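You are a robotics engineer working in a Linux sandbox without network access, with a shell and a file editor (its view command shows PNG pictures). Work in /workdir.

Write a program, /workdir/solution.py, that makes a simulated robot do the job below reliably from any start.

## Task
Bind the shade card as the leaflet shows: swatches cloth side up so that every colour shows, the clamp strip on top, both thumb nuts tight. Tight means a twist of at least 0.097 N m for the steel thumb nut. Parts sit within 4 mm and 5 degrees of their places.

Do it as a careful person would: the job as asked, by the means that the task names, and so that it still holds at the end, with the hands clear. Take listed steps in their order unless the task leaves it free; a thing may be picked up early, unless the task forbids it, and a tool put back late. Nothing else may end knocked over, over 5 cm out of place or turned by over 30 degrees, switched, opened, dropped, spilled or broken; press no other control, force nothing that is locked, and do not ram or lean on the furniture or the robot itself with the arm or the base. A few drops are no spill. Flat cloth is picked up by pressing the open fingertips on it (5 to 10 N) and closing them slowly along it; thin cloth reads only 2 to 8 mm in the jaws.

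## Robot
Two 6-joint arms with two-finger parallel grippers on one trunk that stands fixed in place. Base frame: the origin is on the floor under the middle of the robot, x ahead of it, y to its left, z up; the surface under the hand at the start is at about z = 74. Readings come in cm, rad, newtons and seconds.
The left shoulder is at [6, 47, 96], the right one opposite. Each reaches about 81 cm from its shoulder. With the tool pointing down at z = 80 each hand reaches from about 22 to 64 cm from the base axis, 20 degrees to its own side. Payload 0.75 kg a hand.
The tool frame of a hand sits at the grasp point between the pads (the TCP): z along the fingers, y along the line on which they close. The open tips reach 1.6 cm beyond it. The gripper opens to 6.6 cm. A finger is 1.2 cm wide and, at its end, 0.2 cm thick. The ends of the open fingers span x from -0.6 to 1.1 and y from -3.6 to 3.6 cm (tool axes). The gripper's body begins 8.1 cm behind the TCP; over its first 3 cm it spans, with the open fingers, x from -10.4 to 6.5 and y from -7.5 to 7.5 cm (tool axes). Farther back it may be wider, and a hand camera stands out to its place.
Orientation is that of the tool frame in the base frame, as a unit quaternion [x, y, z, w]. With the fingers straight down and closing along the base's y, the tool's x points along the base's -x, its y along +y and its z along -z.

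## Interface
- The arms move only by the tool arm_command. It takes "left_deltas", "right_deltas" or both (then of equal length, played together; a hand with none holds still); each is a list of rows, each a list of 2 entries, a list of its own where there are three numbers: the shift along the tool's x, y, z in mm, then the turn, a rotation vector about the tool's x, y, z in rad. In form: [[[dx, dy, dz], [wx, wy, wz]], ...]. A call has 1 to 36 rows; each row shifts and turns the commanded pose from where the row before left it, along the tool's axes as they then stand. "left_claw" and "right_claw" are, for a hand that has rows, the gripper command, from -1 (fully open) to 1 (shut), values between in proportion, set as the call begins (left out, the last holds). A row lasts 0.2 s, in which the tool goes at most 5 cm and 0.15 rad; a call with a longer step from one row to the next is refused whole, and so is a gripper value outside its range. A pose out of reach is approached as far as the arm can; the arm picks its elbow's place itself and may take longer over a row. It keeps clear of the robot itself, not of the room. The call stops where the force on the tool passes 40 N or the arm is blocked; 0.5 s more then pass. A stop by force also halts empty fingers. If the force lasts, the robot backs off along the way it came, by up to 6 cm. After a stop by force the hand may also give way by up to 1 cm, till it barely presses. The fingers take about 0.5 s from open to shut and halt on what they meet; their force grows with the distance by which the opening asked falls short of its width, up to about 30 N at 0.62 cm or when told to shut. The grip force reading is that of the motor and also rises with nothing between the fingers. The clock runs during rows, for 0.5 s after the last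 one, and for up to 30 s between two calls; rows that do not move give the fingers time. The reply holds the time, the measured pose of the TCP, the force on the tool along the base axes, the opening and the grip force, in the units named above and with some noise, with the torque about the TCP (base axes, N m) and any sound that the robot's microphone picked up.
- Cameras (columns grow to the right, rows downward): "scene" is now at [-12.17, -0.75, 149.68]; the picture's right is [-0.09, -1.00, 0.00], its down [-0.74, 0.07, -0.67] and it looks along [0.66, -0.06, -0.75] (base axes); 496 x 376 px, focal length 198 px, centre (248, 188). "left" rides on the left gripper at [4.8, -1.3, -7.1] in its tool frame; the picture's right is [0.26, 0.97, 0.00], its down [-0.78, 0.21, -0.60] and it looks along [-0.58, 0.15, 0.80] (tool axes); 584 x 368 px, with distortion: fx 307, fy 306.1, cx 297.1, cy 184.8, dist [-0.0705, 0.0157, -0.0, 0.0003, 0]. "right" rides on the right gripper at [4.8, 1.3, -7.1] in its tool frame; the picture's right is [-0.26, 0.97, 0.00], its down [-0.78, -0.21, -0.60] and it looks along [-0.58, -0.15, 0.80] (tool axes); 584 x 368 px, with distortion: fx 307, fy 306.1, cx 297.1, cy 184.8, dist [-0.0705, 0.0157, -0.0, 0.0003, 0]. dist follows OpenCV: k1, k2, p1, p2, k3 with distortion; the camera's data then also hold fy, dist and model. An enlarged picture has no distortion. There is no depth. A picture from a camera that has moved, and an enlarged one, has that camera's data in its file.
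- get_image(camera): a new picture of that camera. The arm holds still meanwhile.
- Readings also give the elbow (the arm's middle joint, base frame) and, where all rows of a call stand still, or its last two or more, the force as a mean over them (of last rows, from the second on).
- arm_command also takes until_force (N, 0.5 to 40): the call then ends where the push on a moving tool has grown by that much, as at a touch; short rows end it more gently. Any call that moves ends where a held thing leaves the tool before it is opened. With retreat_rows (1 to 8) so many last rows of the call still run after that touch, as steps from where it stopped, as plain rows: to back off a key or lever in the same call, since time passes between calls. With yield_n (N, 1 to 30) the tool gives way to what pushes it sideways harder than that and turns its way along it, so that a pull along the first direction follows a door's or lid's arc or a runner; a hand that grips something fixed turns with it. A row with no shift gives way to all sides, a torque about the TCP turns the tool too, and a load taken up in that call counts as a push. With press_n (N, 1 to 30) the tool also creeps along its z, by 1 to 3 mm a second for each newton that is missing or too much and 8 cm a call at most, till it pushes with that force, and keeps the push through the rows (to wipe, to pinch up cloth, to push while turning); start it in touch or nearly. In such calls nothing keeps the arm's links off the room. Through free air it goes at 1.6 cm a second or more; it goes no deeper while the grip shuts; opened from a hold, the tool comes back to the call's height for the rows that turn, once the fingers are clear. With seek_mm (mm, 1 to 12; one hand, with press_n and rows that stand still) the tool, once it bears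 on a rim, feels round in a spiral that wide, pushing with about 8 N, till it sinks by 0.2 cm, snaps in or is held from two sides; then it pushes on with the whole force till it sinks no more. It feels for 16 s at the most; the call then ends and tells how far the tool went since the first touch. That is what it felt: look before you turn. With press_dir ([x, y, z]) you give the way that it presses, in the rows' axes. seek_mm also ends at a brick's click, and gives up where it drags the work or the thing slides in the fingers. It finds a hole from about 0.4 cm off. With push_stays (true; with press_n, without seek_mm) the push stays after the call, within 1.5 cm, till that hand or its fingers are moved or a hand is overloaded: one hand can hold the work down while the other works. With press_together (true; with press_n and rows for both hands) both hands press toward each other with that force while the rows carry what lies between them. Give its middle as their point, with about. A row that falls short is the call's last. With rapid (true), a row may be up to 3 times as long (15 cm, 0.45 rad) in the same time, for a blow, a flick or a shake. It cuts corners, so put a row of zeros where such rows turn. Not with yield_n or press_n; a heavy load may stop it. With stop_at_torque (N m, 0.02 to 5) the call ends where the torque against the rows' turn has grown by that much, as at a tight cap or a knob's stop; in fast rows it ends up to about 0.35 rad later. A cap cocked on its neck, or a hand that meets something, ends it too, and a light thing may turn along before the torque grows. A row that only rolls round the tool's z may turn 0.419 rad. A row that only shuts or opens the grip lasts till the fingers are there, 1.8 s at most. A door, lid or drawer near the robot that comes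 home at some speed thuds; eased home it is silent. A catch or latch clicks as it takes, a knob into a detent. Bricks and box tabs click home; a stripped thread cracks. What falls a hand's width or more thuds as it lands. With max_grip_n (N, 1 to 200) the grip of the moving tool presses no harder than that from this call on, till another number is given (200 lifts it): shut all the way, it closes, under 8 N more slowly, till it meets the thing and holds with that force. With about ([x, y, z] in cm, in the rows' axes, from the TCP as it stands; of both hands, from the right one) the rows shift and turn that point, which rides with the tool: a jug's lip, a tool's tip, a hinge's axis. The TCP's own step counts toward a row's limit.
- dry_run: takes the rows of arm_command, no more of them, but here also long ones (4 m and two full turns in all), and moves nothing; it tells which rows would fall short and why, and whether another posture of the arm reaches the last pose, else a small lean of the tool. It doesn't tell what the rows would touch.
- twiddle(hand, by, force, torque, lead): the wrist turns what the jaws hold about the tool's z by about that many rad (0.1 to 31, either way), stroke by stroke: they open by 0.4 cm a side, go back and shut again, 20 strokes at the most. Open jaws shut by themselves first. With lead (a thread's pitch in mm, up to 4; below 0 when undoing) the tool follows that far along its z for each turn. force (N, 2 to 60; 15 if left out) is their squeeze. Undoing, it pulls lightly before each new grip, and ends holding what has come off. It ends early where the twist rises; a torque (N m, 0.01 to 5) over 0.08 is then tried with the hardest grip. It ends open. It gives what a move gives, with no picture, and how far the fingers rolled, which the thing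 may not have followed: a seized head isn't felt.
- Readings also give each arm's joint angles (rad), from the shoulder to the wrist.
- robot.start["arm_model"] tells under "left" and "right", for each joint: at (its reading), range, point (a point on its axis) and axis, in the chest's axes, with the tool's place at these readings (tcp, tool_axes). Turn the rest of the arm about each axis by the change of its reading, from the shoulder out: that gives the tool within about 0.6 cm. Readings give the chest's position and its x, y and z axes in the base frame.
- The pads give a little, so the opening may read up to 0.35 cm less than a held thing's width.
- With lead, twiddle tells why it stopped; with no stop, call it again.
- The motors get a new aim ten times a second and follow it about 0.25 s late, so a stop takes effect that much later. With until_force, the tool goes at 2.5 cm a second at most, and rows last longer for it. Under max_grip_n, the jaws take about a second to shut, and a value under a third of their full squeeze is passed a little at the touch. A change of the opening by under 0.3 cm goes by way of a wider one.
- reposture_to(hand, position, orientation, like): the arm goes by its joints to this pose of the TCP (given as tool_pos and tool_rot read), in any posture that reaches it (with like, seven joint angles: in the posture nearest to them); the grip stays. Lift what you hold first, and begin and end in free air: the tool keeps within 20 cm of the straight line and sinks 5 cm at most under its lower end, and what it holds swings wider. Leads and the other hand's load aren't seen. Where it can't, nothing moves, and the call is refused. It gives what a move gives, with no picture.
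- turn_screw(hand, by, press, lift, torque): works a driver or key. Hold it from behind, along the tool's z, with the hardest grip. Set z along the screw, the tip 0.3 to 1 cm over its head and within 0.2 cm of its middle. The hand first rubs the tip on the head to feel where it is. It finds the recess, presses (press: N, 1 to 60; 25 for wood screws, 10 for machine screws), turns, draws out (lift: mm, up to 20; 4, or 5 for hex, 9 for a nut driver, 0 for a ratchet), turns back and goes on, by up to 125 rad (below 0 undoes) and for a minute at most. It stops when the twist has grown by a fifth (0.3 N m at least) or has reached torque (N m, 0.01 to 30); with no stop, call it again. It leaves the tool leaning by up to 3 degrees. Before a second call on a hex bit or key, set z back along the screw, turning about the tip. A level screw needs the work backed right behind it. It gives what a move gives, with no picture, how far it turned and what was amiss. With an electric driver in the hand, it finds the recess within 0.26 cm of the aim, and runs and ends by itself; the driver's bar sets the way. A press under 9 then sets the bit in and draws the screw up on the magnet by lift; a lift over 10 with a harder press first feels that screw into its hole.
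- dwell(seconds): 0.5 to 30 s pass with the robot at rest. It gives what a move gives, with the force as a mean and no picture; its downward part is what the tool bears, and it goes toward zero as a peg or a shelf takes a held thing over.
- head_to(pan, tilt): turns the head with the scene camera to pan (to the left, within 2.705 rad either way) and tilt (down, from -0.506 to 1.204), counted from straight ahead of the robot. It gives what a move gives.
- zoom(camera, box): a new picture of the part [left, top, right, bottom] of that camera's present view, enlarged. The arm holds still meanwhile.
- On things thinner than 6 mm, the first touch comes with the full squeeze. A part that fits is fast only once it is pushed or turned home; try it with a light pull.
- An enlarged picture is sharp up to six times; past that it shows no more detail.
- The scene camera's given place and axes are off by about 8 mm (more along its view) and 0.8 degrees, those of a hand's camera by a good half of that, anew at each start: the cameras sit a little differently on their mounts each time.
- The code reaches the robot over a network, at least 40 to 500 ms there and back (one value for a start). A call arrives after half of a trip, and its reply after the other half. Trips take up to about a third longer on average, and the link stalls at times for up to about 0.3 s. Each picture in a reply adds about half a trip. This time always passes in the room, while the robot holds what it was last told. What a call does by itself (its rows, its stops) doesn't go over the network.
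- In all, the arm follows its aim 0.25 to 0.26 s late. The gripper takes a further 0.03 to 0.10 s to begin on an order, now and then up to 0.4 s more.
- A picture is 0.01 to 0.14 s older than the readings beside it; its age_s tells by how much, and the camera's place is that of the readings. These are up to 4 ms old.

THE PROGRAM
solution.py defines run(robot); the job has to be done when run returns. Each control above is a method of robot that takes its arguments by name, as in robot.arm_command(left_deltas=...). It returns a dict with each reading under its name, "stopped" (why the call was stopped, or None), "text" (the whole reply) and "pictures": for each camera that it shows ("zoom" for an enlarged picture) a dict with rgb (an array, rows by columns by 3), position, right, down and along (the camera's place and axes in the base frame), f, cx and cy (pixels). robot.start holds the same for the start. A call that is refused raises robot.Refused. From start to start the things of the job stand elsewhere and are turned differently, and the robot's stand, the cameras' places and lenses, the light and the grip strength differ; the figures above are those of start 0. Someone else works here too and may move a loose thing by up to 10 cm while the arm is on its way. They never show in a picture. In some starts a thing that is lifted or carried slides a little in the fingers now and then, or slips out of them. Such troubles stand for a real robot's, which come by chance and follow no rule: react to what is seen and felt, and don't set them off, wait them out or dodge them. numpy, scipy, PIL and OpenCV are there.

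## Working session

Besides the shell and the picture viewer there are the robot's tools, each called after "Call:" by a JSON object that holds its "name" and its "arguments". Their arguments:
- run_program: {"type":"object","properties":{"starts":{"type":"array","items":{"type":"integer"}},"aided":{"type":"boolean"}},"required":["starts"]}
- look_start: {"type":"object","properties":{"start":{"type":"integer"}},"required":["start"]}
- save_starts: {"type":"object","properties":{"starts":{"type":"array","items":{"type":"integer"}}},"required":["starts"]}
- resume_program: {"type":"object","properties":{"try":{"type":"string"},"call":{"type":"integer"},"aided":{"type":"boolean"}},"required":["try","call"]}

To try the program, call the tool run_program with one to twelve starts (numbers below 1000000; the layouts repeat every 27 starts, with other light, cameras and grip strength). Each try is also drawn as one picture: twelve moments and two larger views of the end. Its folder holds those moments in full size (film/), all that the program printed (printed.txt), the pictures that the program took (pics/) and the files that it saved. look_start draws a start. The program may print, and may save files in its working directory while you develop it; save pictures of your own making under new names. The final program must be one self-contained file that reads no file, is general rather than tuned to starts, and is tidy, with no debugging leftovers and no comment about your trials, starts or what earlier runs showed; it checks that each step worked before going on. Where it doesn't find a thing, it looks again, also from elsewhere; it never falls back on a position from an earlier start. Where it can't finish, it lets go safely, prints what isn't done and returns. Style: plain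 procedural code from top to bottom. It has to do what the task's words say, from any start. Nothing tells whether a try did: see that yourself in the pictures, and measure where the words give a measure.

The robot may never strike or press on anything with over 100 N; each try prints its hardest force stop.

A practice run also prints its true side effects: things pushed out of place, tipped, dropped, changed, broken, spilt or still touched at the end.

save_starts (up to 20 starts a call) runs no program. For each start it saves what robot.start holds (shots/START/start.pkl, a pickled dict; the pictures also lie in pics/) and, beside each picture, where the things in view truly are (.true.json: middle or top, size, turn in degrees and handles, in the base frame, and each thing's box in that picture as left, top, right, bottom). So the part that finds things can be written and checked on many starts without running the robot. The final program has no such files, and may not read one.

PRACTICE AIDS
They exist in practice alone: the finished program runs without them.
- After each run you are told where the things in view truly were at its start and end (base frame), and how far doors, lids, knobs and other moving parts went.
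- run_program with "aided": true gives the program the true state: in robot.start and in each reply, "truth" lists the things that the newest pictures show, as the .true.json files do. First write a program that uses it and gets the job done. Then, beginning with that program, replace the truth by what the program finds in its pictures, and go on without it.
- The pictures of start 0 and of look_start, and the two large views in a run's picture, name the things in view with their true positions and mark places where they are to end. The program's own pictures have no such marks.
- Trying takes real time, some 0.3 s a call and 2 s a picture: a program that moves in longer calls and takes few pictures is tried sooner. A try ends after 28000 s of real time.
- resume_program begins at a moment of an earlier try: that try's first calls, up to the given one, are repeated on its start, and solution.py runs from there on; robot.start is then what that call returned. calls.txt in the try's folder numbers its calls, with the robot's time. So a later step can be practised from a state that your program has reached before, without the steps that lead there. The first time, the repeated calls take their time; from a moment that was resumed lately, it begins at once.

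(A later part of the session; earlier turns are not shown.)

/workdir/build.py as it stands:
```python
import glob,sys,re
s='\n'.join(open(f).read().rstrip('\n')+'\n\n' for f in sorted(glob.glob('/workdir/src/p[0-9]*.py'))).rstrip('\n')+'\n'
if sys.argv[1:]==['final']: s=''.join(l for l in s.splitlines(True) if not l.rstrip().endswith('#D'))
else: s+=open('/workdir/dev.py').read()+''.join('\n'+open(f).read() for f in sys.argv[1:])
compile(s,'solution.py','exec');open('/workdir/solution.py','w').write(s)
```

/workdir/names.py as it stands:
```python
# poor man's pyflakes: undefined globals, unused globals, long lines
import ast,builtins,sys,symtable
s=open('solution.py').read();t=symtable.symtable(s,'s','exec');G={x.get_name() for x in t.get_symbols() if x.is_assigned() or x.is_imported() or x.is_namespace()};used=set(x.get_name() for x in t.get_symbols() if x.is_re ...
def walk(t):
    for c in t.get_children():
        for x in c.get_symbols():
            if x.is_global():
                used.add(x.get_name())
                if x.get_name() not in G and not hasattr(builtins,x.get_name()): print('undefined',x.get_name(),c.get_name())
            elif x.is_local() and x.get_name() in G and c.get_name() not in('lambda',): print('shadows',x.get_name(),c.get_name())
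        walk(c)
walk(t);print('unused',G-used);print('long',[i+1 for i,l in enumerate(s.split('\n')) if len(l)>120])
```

Call:
{"name": "run_program", "arguments": {"starts": [112,141,142,116,118,147,148,152,126,154,158,132], "aided": true}}

```text
start 112: the program ran to its end; ended at 180 s after 68 calls; force stops 0; side effects: none; picture: runs/043_start112/film.png
truly, at the start (base frame, cm): shade card base middle [40.6, 3.5, 77.3], turned 78.0 degrees; blue swatch middle [51.0, -19.3, 76.6], turned -91.0 degrees; red swatch middle [51.9, 20.2, 76.6], turned -91.0 degrees; green swatch middle [50.4, 40.3, 76.6], turned -91.0 degrees; yellow swatch middle [48.3, -8.7, 76.6], turned -91.0 degrees; grey swatch middle [48.2, 30.3, 76.6], turned -91.0 degrees; clamp strip middle [54.8, -30.4, 76.6], turned -91.0 degrees; steel thumb nut middle [57.5, -1.2, 75.9], turned -85.0 degrees; swatch board middle [51.6, 5.7, 75.2], turned -91.0 degrees
truly, at the end (base frame, cm): shade card base middle [29.8, -1.9, 76.1], turned 174.0 degrees; blue swatch middle [51.0, -19.3, 76.6], turned -91.0 degrees; red swatch middle [51.9, 20.2, 76.6], turned -91.0 degrees; green swatch middle [50.4, 40.3, 76.6], turned -91.0 degrees; yellow swatch middle [48.3, -8.7, 76.6], turned -91.0 degrees; grey swatch middle [48.2, 30.3, 76.6], turned -91.0 degrees; clamp strip middle [54.8, -30.4, 76.6], turned -91.0 degrees; steel thumb nut middle [49.5, -34.2, 75.9], turned 43.0 degrees; steel thumb nut middle [57.5, -1.2, 75.9], turned -85.0 degrees; pink face towel middle [44.4, -52.6, 76.3], its own corners [[52.6, -52.9, 75.7], [50.3, -60.5, 74.7], [46.9, -62.7, 75.8], [36.8, -45.1, 81.9]], 38% lying open; towel basket middle [54.5, -53.6, 77.0], turned -90.0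 degrees; green face towel middle [63.2, -53.9, 76.9], its own corners [[57.7, -46.1, 75.7], [62.2, -53.4, 74.7], [71.9, -62.7, 79.5], [63.5, -44.5, 76.9]], 29% lying open

start 141: the program ran to its end; ended at 190 s after 65 calls; force stops 0; side effects: none; picture: runs/043_start141/film.png
truly, at the start (base frame, cm): shade card base middle [32.4, 12.5, 77.0], turned 10.0 degrees; blue swatch middle [52.0, -17.6, 76.6], turned -87.0 degrees; red swatch middle [50.2, 21.9, 76.6], turned -87.0 degrees; green swatch middle [47.4, 41.8, 76.6], turned -87.0 degrees; yellow swatch middle [48.5, -7.2, 76.6], turned -87.0 degrees; grey swatch middle [45.8, 31.7, 76.6], turned -87.0 degrees; clamp strip middle [56.5, -28.4, 76.6], turned -87.0 degrees; steel thumb nut middle [65.6, -13.5, 75.9], turned 125.0 degrees; swatch board middle [50.9, 7.4, 75.2], turned -87.0 degrees; pink face towel middle [44.4, -52.6, 76.3], its own corners [[52.6, -52.9, 75.7], [50.3, -60.5, 74.7], [46.8, -62.8, 75.8], [36.8, -45.2, 81.9]], 38% lying open
truly, at the end (base frame, cm): shade card base middle [30.5, 3.5, 76.1], turned 2.0 degrees; blue swatch middle [52.0, -17.6, 76.6], turned -87.0 degrees; red swatch middle [50.3, 21.9, 76.6], turned -87.0 degrees; green swatch middle [47.4, 41.7, 76.6], turned -87.0 degrees; yellow swatch middle [48.5, -7.3, 76.6], turned -87.0 degrees; grey swatch middle [45.8, 31.7, 76.6], turned -87.0 degrees; clamp strip middle [56.5, -28.4, 76.6], turned -87.0 degrees; steel thumb nut middle [59.1, -37.2, 74.7], turned 6.0 degrees; steel thumb nut middle [65.6, -13.5, 75.9], turned 125.0 degrees; pink face towel middle [44.4, -52.6, 76.3], its own corners [[52.6, -52.9, 75.7], [50.3, -60.5, 74.7], [46.8, -62.8, 75.8], [36.8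, -45.2, 81.9]], 38% lying open; towel basket middle [54.5, -53.6, 77.0], turned -90.0 degrees; green face towel middle [63.2, -53.9, 76.9], its own corners [[57.7, -46.2, 75.7], [62.2, -53.4, 74.7], [71.9, -62.7, 79.5], [63.5, -44.5, 76.9]], 29% lying open

start 142: the program ran to its end; ended at 165 s after 55 calls; force stops 0; side effects: none; picture: runs/043_start142/film.png
truly, at the start (base frame, cm): shade card base middle [43.8, 2.2, 77.3], turned 73.0 degrees; blue swatch middle [53.3, -21.7, 76.6], turned -88.0 degrees; red swatch middle [52.1, 17.8, 76.6], turned -88.0 degrees; green swatch middle [49.5, 37.8, 76.6], turned -88.0 degrees; yellow swatch middle [50.0, -11.2, 76.6], turned -88.0 degrees; grey swatch middle [47.8, 27.7, 76.6], turned -88.0 degrees; clamp strip middle [57.6, -32.5, 76.6], turned -88.0 degrees; steel thumb nut middle [49.8, -41.6, 74.7], turned -1.0 degrees; steel thumb nut middle [54.6, -27.5, 75.9], turned 19.0 degrees; swatch board middle [52.5, 3.3, 75.2], turned -88.0 degrees; pink face towel middle [44.4, -52.6, 76.3], its own corners [[52.6, -52.9, 75.7], [50.3, -60.5, 74.7], [46.8, -62.8, 75.8], [36.8, -45.2, 81.9]], 38% lying open
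truly, at the end (base frame, cm): shade card base middle [31.7, 1.4, 76.1], turned 2.0 degrees; blue swatch middle [53.3, -21.7, 76.6], turned -88.0 degrees; red swatch middle [52.1, 17.8, 76.6], turned -88.0 degrees; green swatch middle [49.5, 37.8, 76.6], turned -88.0 degrees; yellow swatch middle [50.0, -11.3, 76.6], turned -88.0 degrees; grey swatch middle [47.8, 27.7, 76.6], turned -88.0 degrees; clamp strip middle [57.6, -32.5, 76.6], turned -88.0 degrees; steel thumb nut middle [49.8, -41.6, 74.7], turned -1.0 degrees; steel thumb nut middle [54.5, -27.5, 75.9], turned 19.0 degrees; pink face towel middle [44.4, -52.6, 76.3], its own corners [[52.6, -52.9, 75.7], [50.3, -60.5, 74.7], [46.8, -62.8, 75.8], [36.8, -45.2, 81.9]], 38% lying open; towel basket middle [54.5, -53.6, 77.0], turned -90.0 degrees; green face towel middle [63.2, -53.9, 76.9], its own corners [[57.7, -46.2, 75.7], [62.2, -53.4, 74.7], [71.9, -62.7, 79.5], [63.5, -44.5, 76.9]], 29% lying open

start 116: the program ran to its end; ended at 215 s after 78 calls; force stops 0; side effects: none; picture: runs/043_start116/film.png
truly, at the start (base frame, cm): shade card base middle [57.2, 3.8, 77.3], turned 87.0 degrees; blue swatch middle [50.3, -22.5, 76.6], turned -94.0 degrees; red swatch middle [52.9, 16.9, 76.6], turned -94.0 degrees; green swatch middle [52.2, 37.0, 76.6], turned -94.0 degrees; yellow swatch middle [48.0, -11.9, 76.6], turned -94.0 degrees; grey swatch middle [49.5, 27.1, 76.6], turned -94.0 degrees; clamp strip middle [53.5, -33.8, 76.6], turned -94.0 degrees; steel thumb nut middle [38.6, -6.5, 75.9], turned 116.0 degrees; steel thumb nut middle [59.7, -30.6, 75.9], turned 74.0 degrees; swatch board middle [51.9, 2.4, 75.2], turned -94.0 degrees; pink face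 towel middle [44.4, -57.6, 76.3], its own corners [[52.6, -57.9, 75.7], [50.3, -65.5, 74.7], [46.8, -67.8, 75.8], [36.8, -50.2, 81.9]], 38% lying open
truly, at the end (base frame, cm): shade card base middle [30.7, 0.1, 76.1], turned 175.0 degrees; blue swatch middle [50.3, -22.5, 76.6], turned -94.0 degrees; red swatch middle [52.9, 16.9, 76.6], turned -94.0 degrees; green swatch middle [52.2, 37.0, 76.6], turned -94.0 degrees; yellow swatch middle [48.0, -11.9, 76.6], turned -94.0 degrees; grey swatch middle [49.5, 27.1, 76.6], turned -94.0 degrees; clamp strip middle [53.5, -33.8, 76.6], turned -94.0 degrees; steel thumb nut middle [37.9, -18.0, 75.9], turned -34.0 degrees; steel thumb nut middle [59.6, -30.6, 75.9], turned 74.0 degrees; pink face towel middle [44.4, -57.6, 76.3], its own corners [[52.6, -57.9, 75.7], [50.3, -65.5, 74.7], [46.8, -67.8, 75.8], [36.8, -50.2, 81.9]], 38% lying open; towel basket middle [54.5, -58.6, 77.0], turned -90.0 degrees; green face towel middle [63.2, -58.9, 76.9], its own corners [[57.7, -51.2, 75.7], [62.2, -58.4, 74.7], [71.9, -67.7, 79.5], [63.5, -49.5, 76.9]], 29% lying open

start 118: the program ran to its end; ended at 156 s after 55 calls; force stops 0; side effects: none; picture: runs/043_start118/film.png
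truly, at the start (base frame, cm): shade card base middle [37.4, 1.0, 77.2], turned 96.0 degrees; blue swatch middle [55.0, -22.0, 76.6], turned -90.0 degrees; red swatch middle [55.0, 17.5, 76.6], turned -90.0 degrees; green swatch middle [53.0, 37.5, 76.6], turned -90.0 degrees; yellow swatch middle [52.0, -11.5, 76.6], turned -90.0 degrees; grey swatch middle [51.0, 27.5, 76.6], turned -90.0 degrees; clamp strip middle [59.0, -33.0, 76.6], turned -90.0 degrees; steel thumb nut middle [61.4, -40.4, 75.9], turned -163.0 degrees; pink face towel middle [44.4, -52.6, 76.3], its own corners [[52.6, -52.9, 75.7], [50.3, -60.5, 74.7], [46.9, -62.7, 75.8], [36.8, -45.1, 81.9]], 38% lying open; swatch board middle [55.0, 3.0, 75.2], turned -90.0 degrees; towel basket middle [54.5, -53.6, 77.0], turned -90.0 degrees; green face towel middle [63.2, -53.9, 76.9], its own corners [[57.7, -46.2, 75.7], [62.2, -53.4, 74.7], [71.9, -62.7, 79.5], [63.5, -44.5, 76.9]], 29% lying open
truly, at the end (base frame, cm): shade card base middle [31.3, 0.0, 76.1], turned 163.0 degrees; blue swatch middle [55.0, -22.0, 76.6], turned -90.0 degrees; red swatch middle [55.0, 17.5, 76.6], turned -90.0 degrees; green swatch middle [53.0, 37.5, 76.6], turned -90.0 degrees; yellow swatch middle [52.0, -11.5, 76.6], turned -90.0 degrees; grey swatch middle [51.0, 27.5, 76.6], turned -90.0 degrees; clamp strip middle [59.0, -33.0, 76.6], turned -90.0 degrees; steel thumb nut middle [61.4, -40.4, 75.9], turned -163.0 degrees; steel thumb nut middle [37.3, -31.3, 74.7], turned -89.0 degrees; pink face towel middle [44.4, -52.6, 76.3], its own corners [[52.6, -52.9, 75.7], [50.3, -60.5, 74.7], [46.9, -62.7, 75.8], [36.8, -45.1, 81.9]], 38% lying open; towel basket middle [54.5, -53.6, 77.0], turned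 -90.0 degrees; green face towel middle [63.2, -53.9, 76.9], its own corners [[57.7, -46.2, 75.7], [62.2, -53.4, 74.7], [71.9, -62.7, 79.5], [63.5, -44.5, 76.9]], 29% lying open

start 147: the program ran to its end; ended at 149 s after 56 calls; force stops 0; side effects: none; picture: runs/043_start147/film.png
truly, at the start (base frame, cm): shade card base middle [41.6, 7.5, 77.3], turned 110.0 degrees; blue swatch middle [53.9, -18.7, 76.6], turned -90.0 degrees; red swatch middle [53.9, 20.8, 76.6], turned -90.0 degrees; green swatch middle [51.9, 40.8, 76.6], turned -90.0 degrees; yellow swatch middle [50.9, -8.2, 76.6], turned -90.0 degrees; grey swatch middle [49.9, 30.8, 76.6], turned -90.0 degrees; clamp strip middle [57.9, -29.7, 76.6], turned -90.0 degrees; steel thumb nut middle [42.2, -5.0, 75.9], turned 27.0 degrees; steel thumb nut middle [38.1, -11.7, 75.9], turned 71.0 degrees; swatch board middle [53.9, 6.3, 75.2], turned -90.0 degrees
truly, at the end (base frame, cm): shade card base middle [30.1, 0.2, 76.1], turned 166.0 degrees; blue swatch middle [53.9, -18.7, 76.6], turned -90.0 degrees; red swatch middle [53.9, 20.8, 76.6], turned -90.0 degrees; green swatch middle [51.9, 40.8, 76.6], turned -90.0 degrees; yellow swatch middle [50.9, -8.2, 76.6], turned -90.0 degrees; grey swatch middle [49.9, 30.8, 76.6], turned -90.0 degrees; clamp strip middle [57.9, -29.7, 76.6], turned -90.0 degrees; steel thumb nut middle [42.2, -5.0, 75.9], turned 27.0 degrees; steel thumb nut middle [38.1, -11.7, 75.9], turned 71.0 degrees; pink face towel middle [44.4, -52.6, 76.3], its own corners [[52.6, -52.9, 75.7], [50.3, -60.5, 74.7], [46.9, -62.7, 75.8], [36.8, -45.1, 81.9]], 38% lying open; towel basket middle [54.5, -53.6, 77.0], turned -90.0 degrees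; green face towel middle [63.2, -53.9, 76.9], its own corners [[57.7, -46.1, 75.7], [62.2, -53.4, 74.7], [71.9, -62.7, 79.5], [63.5, -44.5, 76.9]], 29% lying open

start 148: the program ran to its end; ended at 146 s after 56 calls; force stops 0; side effects: none; picture: runs/043_start148/film.png
truly, at the start (base frame, cm): shade card base middle [33.6, -4.4, 76.9], turned 12.0 degrees; blue swatch middle [53.3, -19.1, 76.6], turned -91.0 degrees; red swatch middle [54.1, 20.4, 76.6], turned -91.0 degrees; green swatch middle [52.5, 40.4, 76.6], turned -91.0 degrees; yellow swatch middle [50.5, -8.5, 76.6], turned -91.0 degrees; grey swatch middle [50.3, 30.5, 76.6], turned -91.0 degrees; clamp strip middle [57.1, -30.2, 76.6], turned -91.0 degrees; steel thumb nut middle [61.1, -36.8, 75.9], turned 48.0 degrees; swatch board middle [53.8, 5.9, 75.2], turned -91.0 degrees; pink face towel middle [44.4, -52.6, 76.3], its own corners [[52.6, -52.9, 75.7], [50.3, -60.5, 74.7], [46.8, -62.8, 75.8], [36.8, -45.2, 81.9]], 38% lying open
truly, at the end (base frame, cm): shade card base middle [30.5, -2.0, 76.1], turned 10.0 degrees; blue swatch middle [53.3, -19.1, 76.6], turned -91.0 degrees; red swatch middle [54.1, 20.4, 76.6], turned -91.0 degrees; green swatch middle [52.5, 40.4, 76.6], turned -91.0 degrees; yellow swatch middle [50.5, -8.5, 76.6], turned -91.0 degrees; grey swatch middle [50.3, 30.5, 76.6], turned -91.0 degrees; clamp strip middle [57.1, -30.2, 76.6], turned -91.0 degrees; steel thumb nut middle [59.0, -10.7, 75.9], turned -96.0 degrees; steel thumb nut middle [61.1, -36.8, 75.9], turned 48.0 degrees; pink face towel middle [44.4, -52.6, 76.3], its own corners [[52.6, -52.9, 75.7], [50.3, -60.5, 74.7], [46.8, -62.8, 75.8], [36.8, -45.2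, 81.9]], 38% lying open; towel basket middle [54.5, -53.6, 77.0], turned -90.0 degrees; green face towel middle [63.2, -53.9, 76.9], its own corners [[57.7, -46.2, 75.7], [62.2, -53.4, 74.7], [71.9, -62.7, 79.5], [63.5, -44.5, 76.9]], 29% lying open

start 152: the program ran to its end; ended at 156 s after 56 calls; force stops 0; side effects: none; picture: runs/043_start152/film.png
truly, at the start (base frame, cm): shade card base middle [44.7, 2.5, 77.3], turned 96.0 degrees; blue swatch middle [51.5, -21.2, 76.6], turned -91.0 degrees; red swatch middle [52.1, 18.3, 76.6], turned -91.0 degrees; green swatch middle [50.3, 38.3, 76.6], turned -91.0 degrees; yellow swatch middle [48.7, -10.7, 76.6], turned -91.0 degrees; grey swatch middle [48.2, 28.4, 76.6], turned -91.0 degrees; clamp strip middle [55.4, -32.2, 76.6], turned -91.0 degrees; steel thumb nut middle [57.8, -10.1, 75.9], turned 20.0 degrees; swatch board middle [51.9, 3.8, 75.2], turned -91.0 degrees
truly, at the end (base frame, cm): shade card base middle [31.1, 0.0, 76.1], turned 179.0 degrees; blue swatch middle [51.5, -21.2, 76.6], turned -91.0 degrees; red swatch middle [52.0, 18.3, 76.6], turned -91.0 degrees; green swatch middle [50.3, 38.3, 76.6], turned -91.0 degrees; yellow swatch middle [48.7, -10.7, 76.6], turned -91.0 degrees; grey swatch middle [48.2, 28.4, 76.6], turned -91.0 degrees; clamp strip middle [55.4, -32.2, 76.6], turned -91.0 degrees; steel thumb nut middle [49.1, -38.1, 75.9], turned -29.0 degrees; steel thumb nut middle [57.8, -10.1, 75.9], turned 20.0 degrees; pink face towel middle [44.4, -52.6, 76.3], its own corners [[52.6, -52.9, 75.7], [50.3, -60.5, 74.7], [46.8, -62.8, 75.8], [36.8, -45.2, 81.9]], 38% lying open; towel basket middle [54.5, -53.6, 77.0], turned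 -90.0 degrees; green face towel middle [63.2, -53.9, 76.9], its own corners [[57.7, -46.2, 75.7], [62.2, -53.4, 74.7], [71.9, -62.7, 79.5], [63.5, -44.5, 76.9]], 29% lying open

start 126: the program ran to its end; ended at 184 s after 66 calls; force stops 0; side effects: none; picture: runs/043_start126/film.png
truly, at the start (base frame, cm): shade card base middle [57.1, -3.0, 77.3], turned 100.0 degrees; blue swatch middle [53.8, -26.8, 76.6], turned -90.0 degrees; red swatch middle [53.9, 12.7, 76.6], turned -90.0 degrees; green swatch middle [51.9, 32.7, 76.6], turned -90.0 degrees; yellow swatch middle [50.8, -16.3, 76.6], turned -90.0 degrees; grey swatch middle [49.9, 22.7, 76.6], turned -90.0 degrees; clamp strip middle [57.8, -37.8, 76.6], turned -90.0 degrees; steel thumb nut middle [64.8, -39.8, 75.9], turned 65.0 degrees; steel thumb nut middle [38.5, -20.3, 75.9], turned -153.0 degrees; swatch board middle [53.8, -1.8, 75.2], turned -90.0 degrees; pink face towel middle [44.4, -57.6, 76.3], its own corners [[52.6, -57.9, 75.7], [50.3, -65.5, 74.7], [46.8, -67.8, 75.8], [36.8, -50.2, 81.9]], 38% lying open; towel basket middle [54.5, -58.6, 77.0], turned -90.0 degrees; green face towel middle [63.2, -58.9, 76.9], its own corners [[57.7, -51.2, 75.7], [62.2, -58.4, 74.7], [71.9, -67.7, 79.5], [63.5, -49.5, 76.9]], 29% lying open
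truly, at the end (base frame, cm): shade card base middle [32.7, -1.0, 76.1], turned 177.0 degrees; blue swatch middle [53.8, -26.8, 76.6], turned -90.0 degrees; red swatch middle [53.9, 12.7, 76.6], turned -90.0 degrees; green swatch middle [51.9, 32.8, 76.6], turned -90.0 degrees; yellow swatch middle [50.7, -16.2, 76.6], turned -89.0 degrees; grey swatch middle [49.9, 22.8, 76.6], turned -90.0 degrees; clamp strip middle [57.8, -37.8, 76.6], turned -90.0 degrees; steel thumb nut middle [64.8, -39.8, 75.9], turned 65.0 degrees; steel thumb nut middle [38.5, -20.3, 75.9], turned -153.0 degrees; pink face towel middle [44.4, -57.6, 76.3], its own corners [[52.6, -57.9, 75.7], [50.3, -65.5, 74.7], [46.8, -67.8, 75.8], [36.8, -50.2, 81.9]], 38% lying open; towel basket middle [54.5, -58.6, 77.0], turned -90.0 degrees; green face towel middle [63.2, -58.9, 76.9], its own corners [[57.7, -51.2, 75.7], [62.2, -58.4, 74.7], [71.9, -67.7, 79.5], [63.5, -49.5, 76.9]], 29% lying open

start 154: the program ran to its end; ended at 143 s after 49 calls; force stops 0; side effects: none; picture: runs/043_start154/film.png
truly, at the start (base frame, cm): shade card base middle [37.2, 13.3, 77.1], turned 170.0 degrees; blue swatch middle [54.2, -19.3, 76.6], turned -90.0 degrees; red swatch middle [54.4, 20.2, 76.6], turned -90.0 degrees; green swatch middle [52.4, 40.2, 76.6], turned -90.0 degrees; yellow swatch middle [51.3, -8.8, 76.6], turned -90.0 degrees; grey swatch middle [50.4, 30.2, 76.6], turned -90.0 degrees; clamp strip middle [58.2, -30.3, 76.6], turned -90.0 degrees; steel thumb nut middle [65.7, -35.9, 75.9], turned -178.0 degrees; steel thumb nut middle [47.0, -26.2, 75.9], turned 178.0 degrees; swatch board middle [54.3, 5.7, 75.2], turned -90.0 degrees; pink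 face towel middle [44.4, -52.6, 76.3], its own corners [[52.6, -52.9, 75.7], [50.3, -60.5, 74.7], [46.8, -62.8, 75.8], [36.8, -45.2, 81.9]], 38% lying open
truly, at the end (base frame, cm): shade card base middle [29.8, -2.7, 76.1], turned 173.0 degrees; blue swatch middle [54.2, -19.3, 76.6], turned -90.0 degrees; red swatch middle [54.4, 20.2, 76.6], turned -90.0 degrees; green swatch middle [52.4, 40.2, 76.6], turned -90.0 degrees; yellow swatch middle [51.3, -8.8, 76.6], turned -90.0 degrees; grey swatch middle [50.4, 30.2, 76.6], turned -90.0 degrees; clamp strip middle [58.2, -30.3, 76.6], turned -90.0 degrees; steel thumb nut middle [65.7, -35.9, 75.9], turned -178.0 degrees; steel thumb nut middle [47.0, -26.2, 75.9], turned 178.0 degrees; pink face towel middle [44.4, -52.6, 76.3], its own corners [[52.6, -52.9, 75.7], [50.3, -60.5, 74.7], [46.8, -62.8, 75.8], [36.8, -45.2, 81.9]], 38% lying open; towel basket middle [54.5, -53.6, 77.0], turned -90.0 degrees; green face towel middle [63.2, -53.9, 76.9], its own corners [[57.7, -46.2, 75.7], [62.2, -53.4, 74.7], [71.9, -62.7, 79.5], [63.5, -44.5, 76.9]], 29% lying open

start 158: the program ran to its end; ended at 125 s after 48 calls; force stops 0; side effects: none; picture: runs/043_start158/film.png
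truly, at the start (base frame, cm): shade card base middle [36.9, -1.6, 77.1], turned 19.0 degrees; blue swatch middle [55.0, -22.0, 76.6], turned -90.0 degrees; red swatch middle [55.0, 17.5, 76.6], turned -90.0 degrees; green swatch middle [53.0, 37.5, 76.6], turned -90.0 degrees; yellow swatch middle [52.0, -11.5, 76.6], turned -90.0 degrees; grey swatch middle [51.0, 27.5, 76.6], turned -90.0 degrees; clamp strip middle [59.0, -33.0, 76.6], turned -90.0 degrees; steel thumb nut middle [37.4, -34.4, 74.7], turned 167.0 degrees; steel thumb nut middle [51.2, -29.3, 75.9], turned 91.0 degrees; swatch board middle [55.0, 3.0, 75.2], turned -90.0 degrees; pink face towel middle [44.4, -52.6, 76.3], its own corners [[52.6, -52.9, 75.7], [50.3, -60.6, 74.7], [46.8, -62.8, 75.8], [36.8, -45.2, 81.9]], 38% lying open
truly, at the end (base frame, cm): shade card base middle [31.8, 3.4, 76.1], turned 13.0 degrees; blue swatch middle [55.0, -22.0, 76.6], turned -90.0 degrees; red swatch middle [55.0, 17.5, 76.6], turned -90.0 degrees; green swatch middle [53.0, 37.5, 76.6], turned -90.0 degrees; yellow swatch middle [52.0, -11.5, 76.6], turned -90.0 degrees; grey swatch middle [51.0, 27.5, 76.6], turned -90.0 degrees; clamp strip middle [59.0, -33.0, 76.6], turned -90.0 degrees; steel thumb nut middle [37.4, -34.4, 74.7], turned 167.0 degrees; steel thumb nut middle [51.2, -29.3, 75.9], turned 91.0 degrees; pink face towel middle [44.4, -52.6, 76.3], its own corners [[52.6, -52.9, 75.7], [50.3, -60.6, 74.7], [46.8, -62.8, 75.8], [36.8, -45.2, 81.9]], 38% lying open; towel basket middle [54.5, -53.6, 77.0], turned -90.0 degrees; green face towel middle [63.2, -54.0, 76.9], its own corners [[57.7, -46.2, 75.7], [62.2, -53.4, 74.7], [71.9, -62.7, 79.5], [63.5, -44.5, 76.9]], 29%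 lying open

start 132: the program ran to its end; ended at 248 s after 83 calls; force stops 0; side effects: none; picture: runs/043_start132/film.png
truly, at the start (base frame, cm): shade card base middle [55.8, 5.8, 77.3], turned 77.0 degrees; blue swatch middle [52.9, -19.2, 76.6], turned -87.0 degrees; red swatch middle [50.4, 20.2, 76.6], turned -87.0 degrees; green swatch middle [47.2, 40.1, 76.6], turned -87.0 degrees; yellow swatch middle [49.2, -8.9, 76.6], turned -87.0 degrees; grey swatch middle [45.8, 30.0, 76.6], turned -87.0 degrees; clamp strip middle [57.5, -29.9, 76.6], turned -87.0 degrees; steel thumb nut middle [40.8, 0.5, 75.9], turned -46.0 degrees; steel thumb nut middle [41.4, -13.3, 75.9], turned 98.0 degrees; swatch board middle [51.3, 5.7, 75.2], turned -87.0 degrees
truly, at the end (base frame, cm): shade card base middle [29.7, -0.8, 76.1], turned 177.0 degrees; blue swatch middle [52.9, -19.2, 76.6], turned -87.0 degrees; red swatch middle [50.4, 20.2, 76.6], turned -87.0 degrees; green swatch middle [47.2, 40.1, 76.6], turned -87.0 degrees; yellow swatch middle [49.2, -8.9, 76.6], turned -87.0 degrees; grey swatch middle [45.8, 30.0, 76.6], turned -87.0 degrees; clamp strip middle [57.5, -29.9, 76.6], turned -87.0 degrees; steel thumb nut middle [45.4, -25.7, 75.9], turned -115.0 degrees; steel thumb nut middle [41.4, -13.3, 75.9], turned 98.0 degrees; pink face towel middle [44.4, -52.6, 76.3], its own corners [[52.6, -52.9, 75.7], [50.3, -60.5, 74.7], [46.8, -62.8, 75.8], [36.8, -45.2, 81.9]], 38% lying open; towel basket middle [54.5, -53.6, 77.0], turned -90.0 degrees; green face towel middle [63.2, -53.9, 76.9], its own corners [[57.7, -46.2, 75.7], [62.2, -53.4, 74.7], [71.9, -62.7, 79.5], [63.5, -44.5, 76.9]], 29% lying open
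```

```bash
cd /workdir && grep -l -E "Traceback|STOP" runs/04[23]_*/log.txt; python build.py final; python names.py; rm -rf src_044; cp -r src src_044; cp solution.py final_044.py; md5sum solution.py; diff final_036.py solution.py; grep -n -E "log\(|open\(|pickle|#D|truth" solution.py
```

```text
unused {'run'}
long []
489fa4b87ed002d6a506b87885f40a35  solution.py
1208c1208
<     if over[1:3].max() > 0 or over.max() < -0.5:
---
>     if over[[1, 2]].max() > 0 or over[[0, 3]].max() < -0.5:
1210c1210,1211
<     route = swing(base, BASE_HEAD, -np.sign(base[1, 0]) * (abs(heading_of(base)) - 85 * DEG))
---
>     heading = heading_of(inv(S["things"]["board"]) @ base)
>     route = swing(base, BASE_HEAD, np.sign(heading) * 85 * DEG - heading)
1225c1226
<     for goal in [np.array([x, y]) for x in (28, 29, 30) for y in (-17, -14.5, -12.5, -10.5, -8.5, 7, 9, 11, 13)]:
---
>     for goal in [np.array([x, y]) for x in (28, 29, 30) for y in (*np.arange(-20.5, -8), 7, 9, 11, 13)]:
1274c1275
<     """A level route made to start from the base's true pose and to step down where the base leaves the board."""
---
>     """A level route made to start from the base's true pose, to step up before the board and down after it."""
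1275a1277
>     heights = [max(heights[i:i + 7]) for i in range(len(route))]
1280a1283,1293
> def post_to_hold(route, side):
>     """The post on the given side, or the outer one if the base is to swing with its tail over the board's edge.
> 
>     That edge turns it more than planned, which from the inner post would swing its far corner into the cards.
>     """
>     over = overhang(route)
>     hanging = (over[:, [1, 2]].max(1) > 4) & (over[:, [0, 3]].max(1) < -5)
>     turn = sum(heading_of(inv(A) @ B) for A, B, hangs in zip(route, route[1:], hanging) if hangs)
>     return -np.sign(turn) if abs(turn) > 12 * DEG else side
> 
> 
1316,1317c1329,1331
<             firm, farthest = ([shift(0, side * HOLE_Y, z) @ posture @ shift(-0.2, 0, -out) for posture in postures]
<                               for z, out in ((height, 0.5), (max(height, 2.5), 1.0)))
---
>             grips = (post_to_hold(route, side), height, 0.5), (side, max(height, 2.5), 1.0)
>             firm, farthest = ([shift(0, post * HOLE_Y, z) @ posture @ shift(-0.2, 0, -out) for posture in postures]
>                               for post, z, out in grips)
567:    log = np.log(np.maximum(rgb, 8))
742:    soft = cv2.GaussianBlur(np.log(view["rgb"] + 12), (0, 0), 0.8)
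781:    log = np.log(picture["soft"] * S["balance"][picture["camera"]] + 25)
797:    bright = cv2.GaussianBlur(np.log((pale + 10.0) / (cv2.medianBlur(pale, 19) + 10.0)).clip(0, 0.7), (0, 0), 2)
859:    bright = np.log(np.minimum(cv2.GaussianBlur(picture["soft"].max(2), (0, 0), 1.3), 100) + 10)
1103:        odd = norm(np.log(rgb / cv2.medianBlur(rgb, 31)), axis=2)
```

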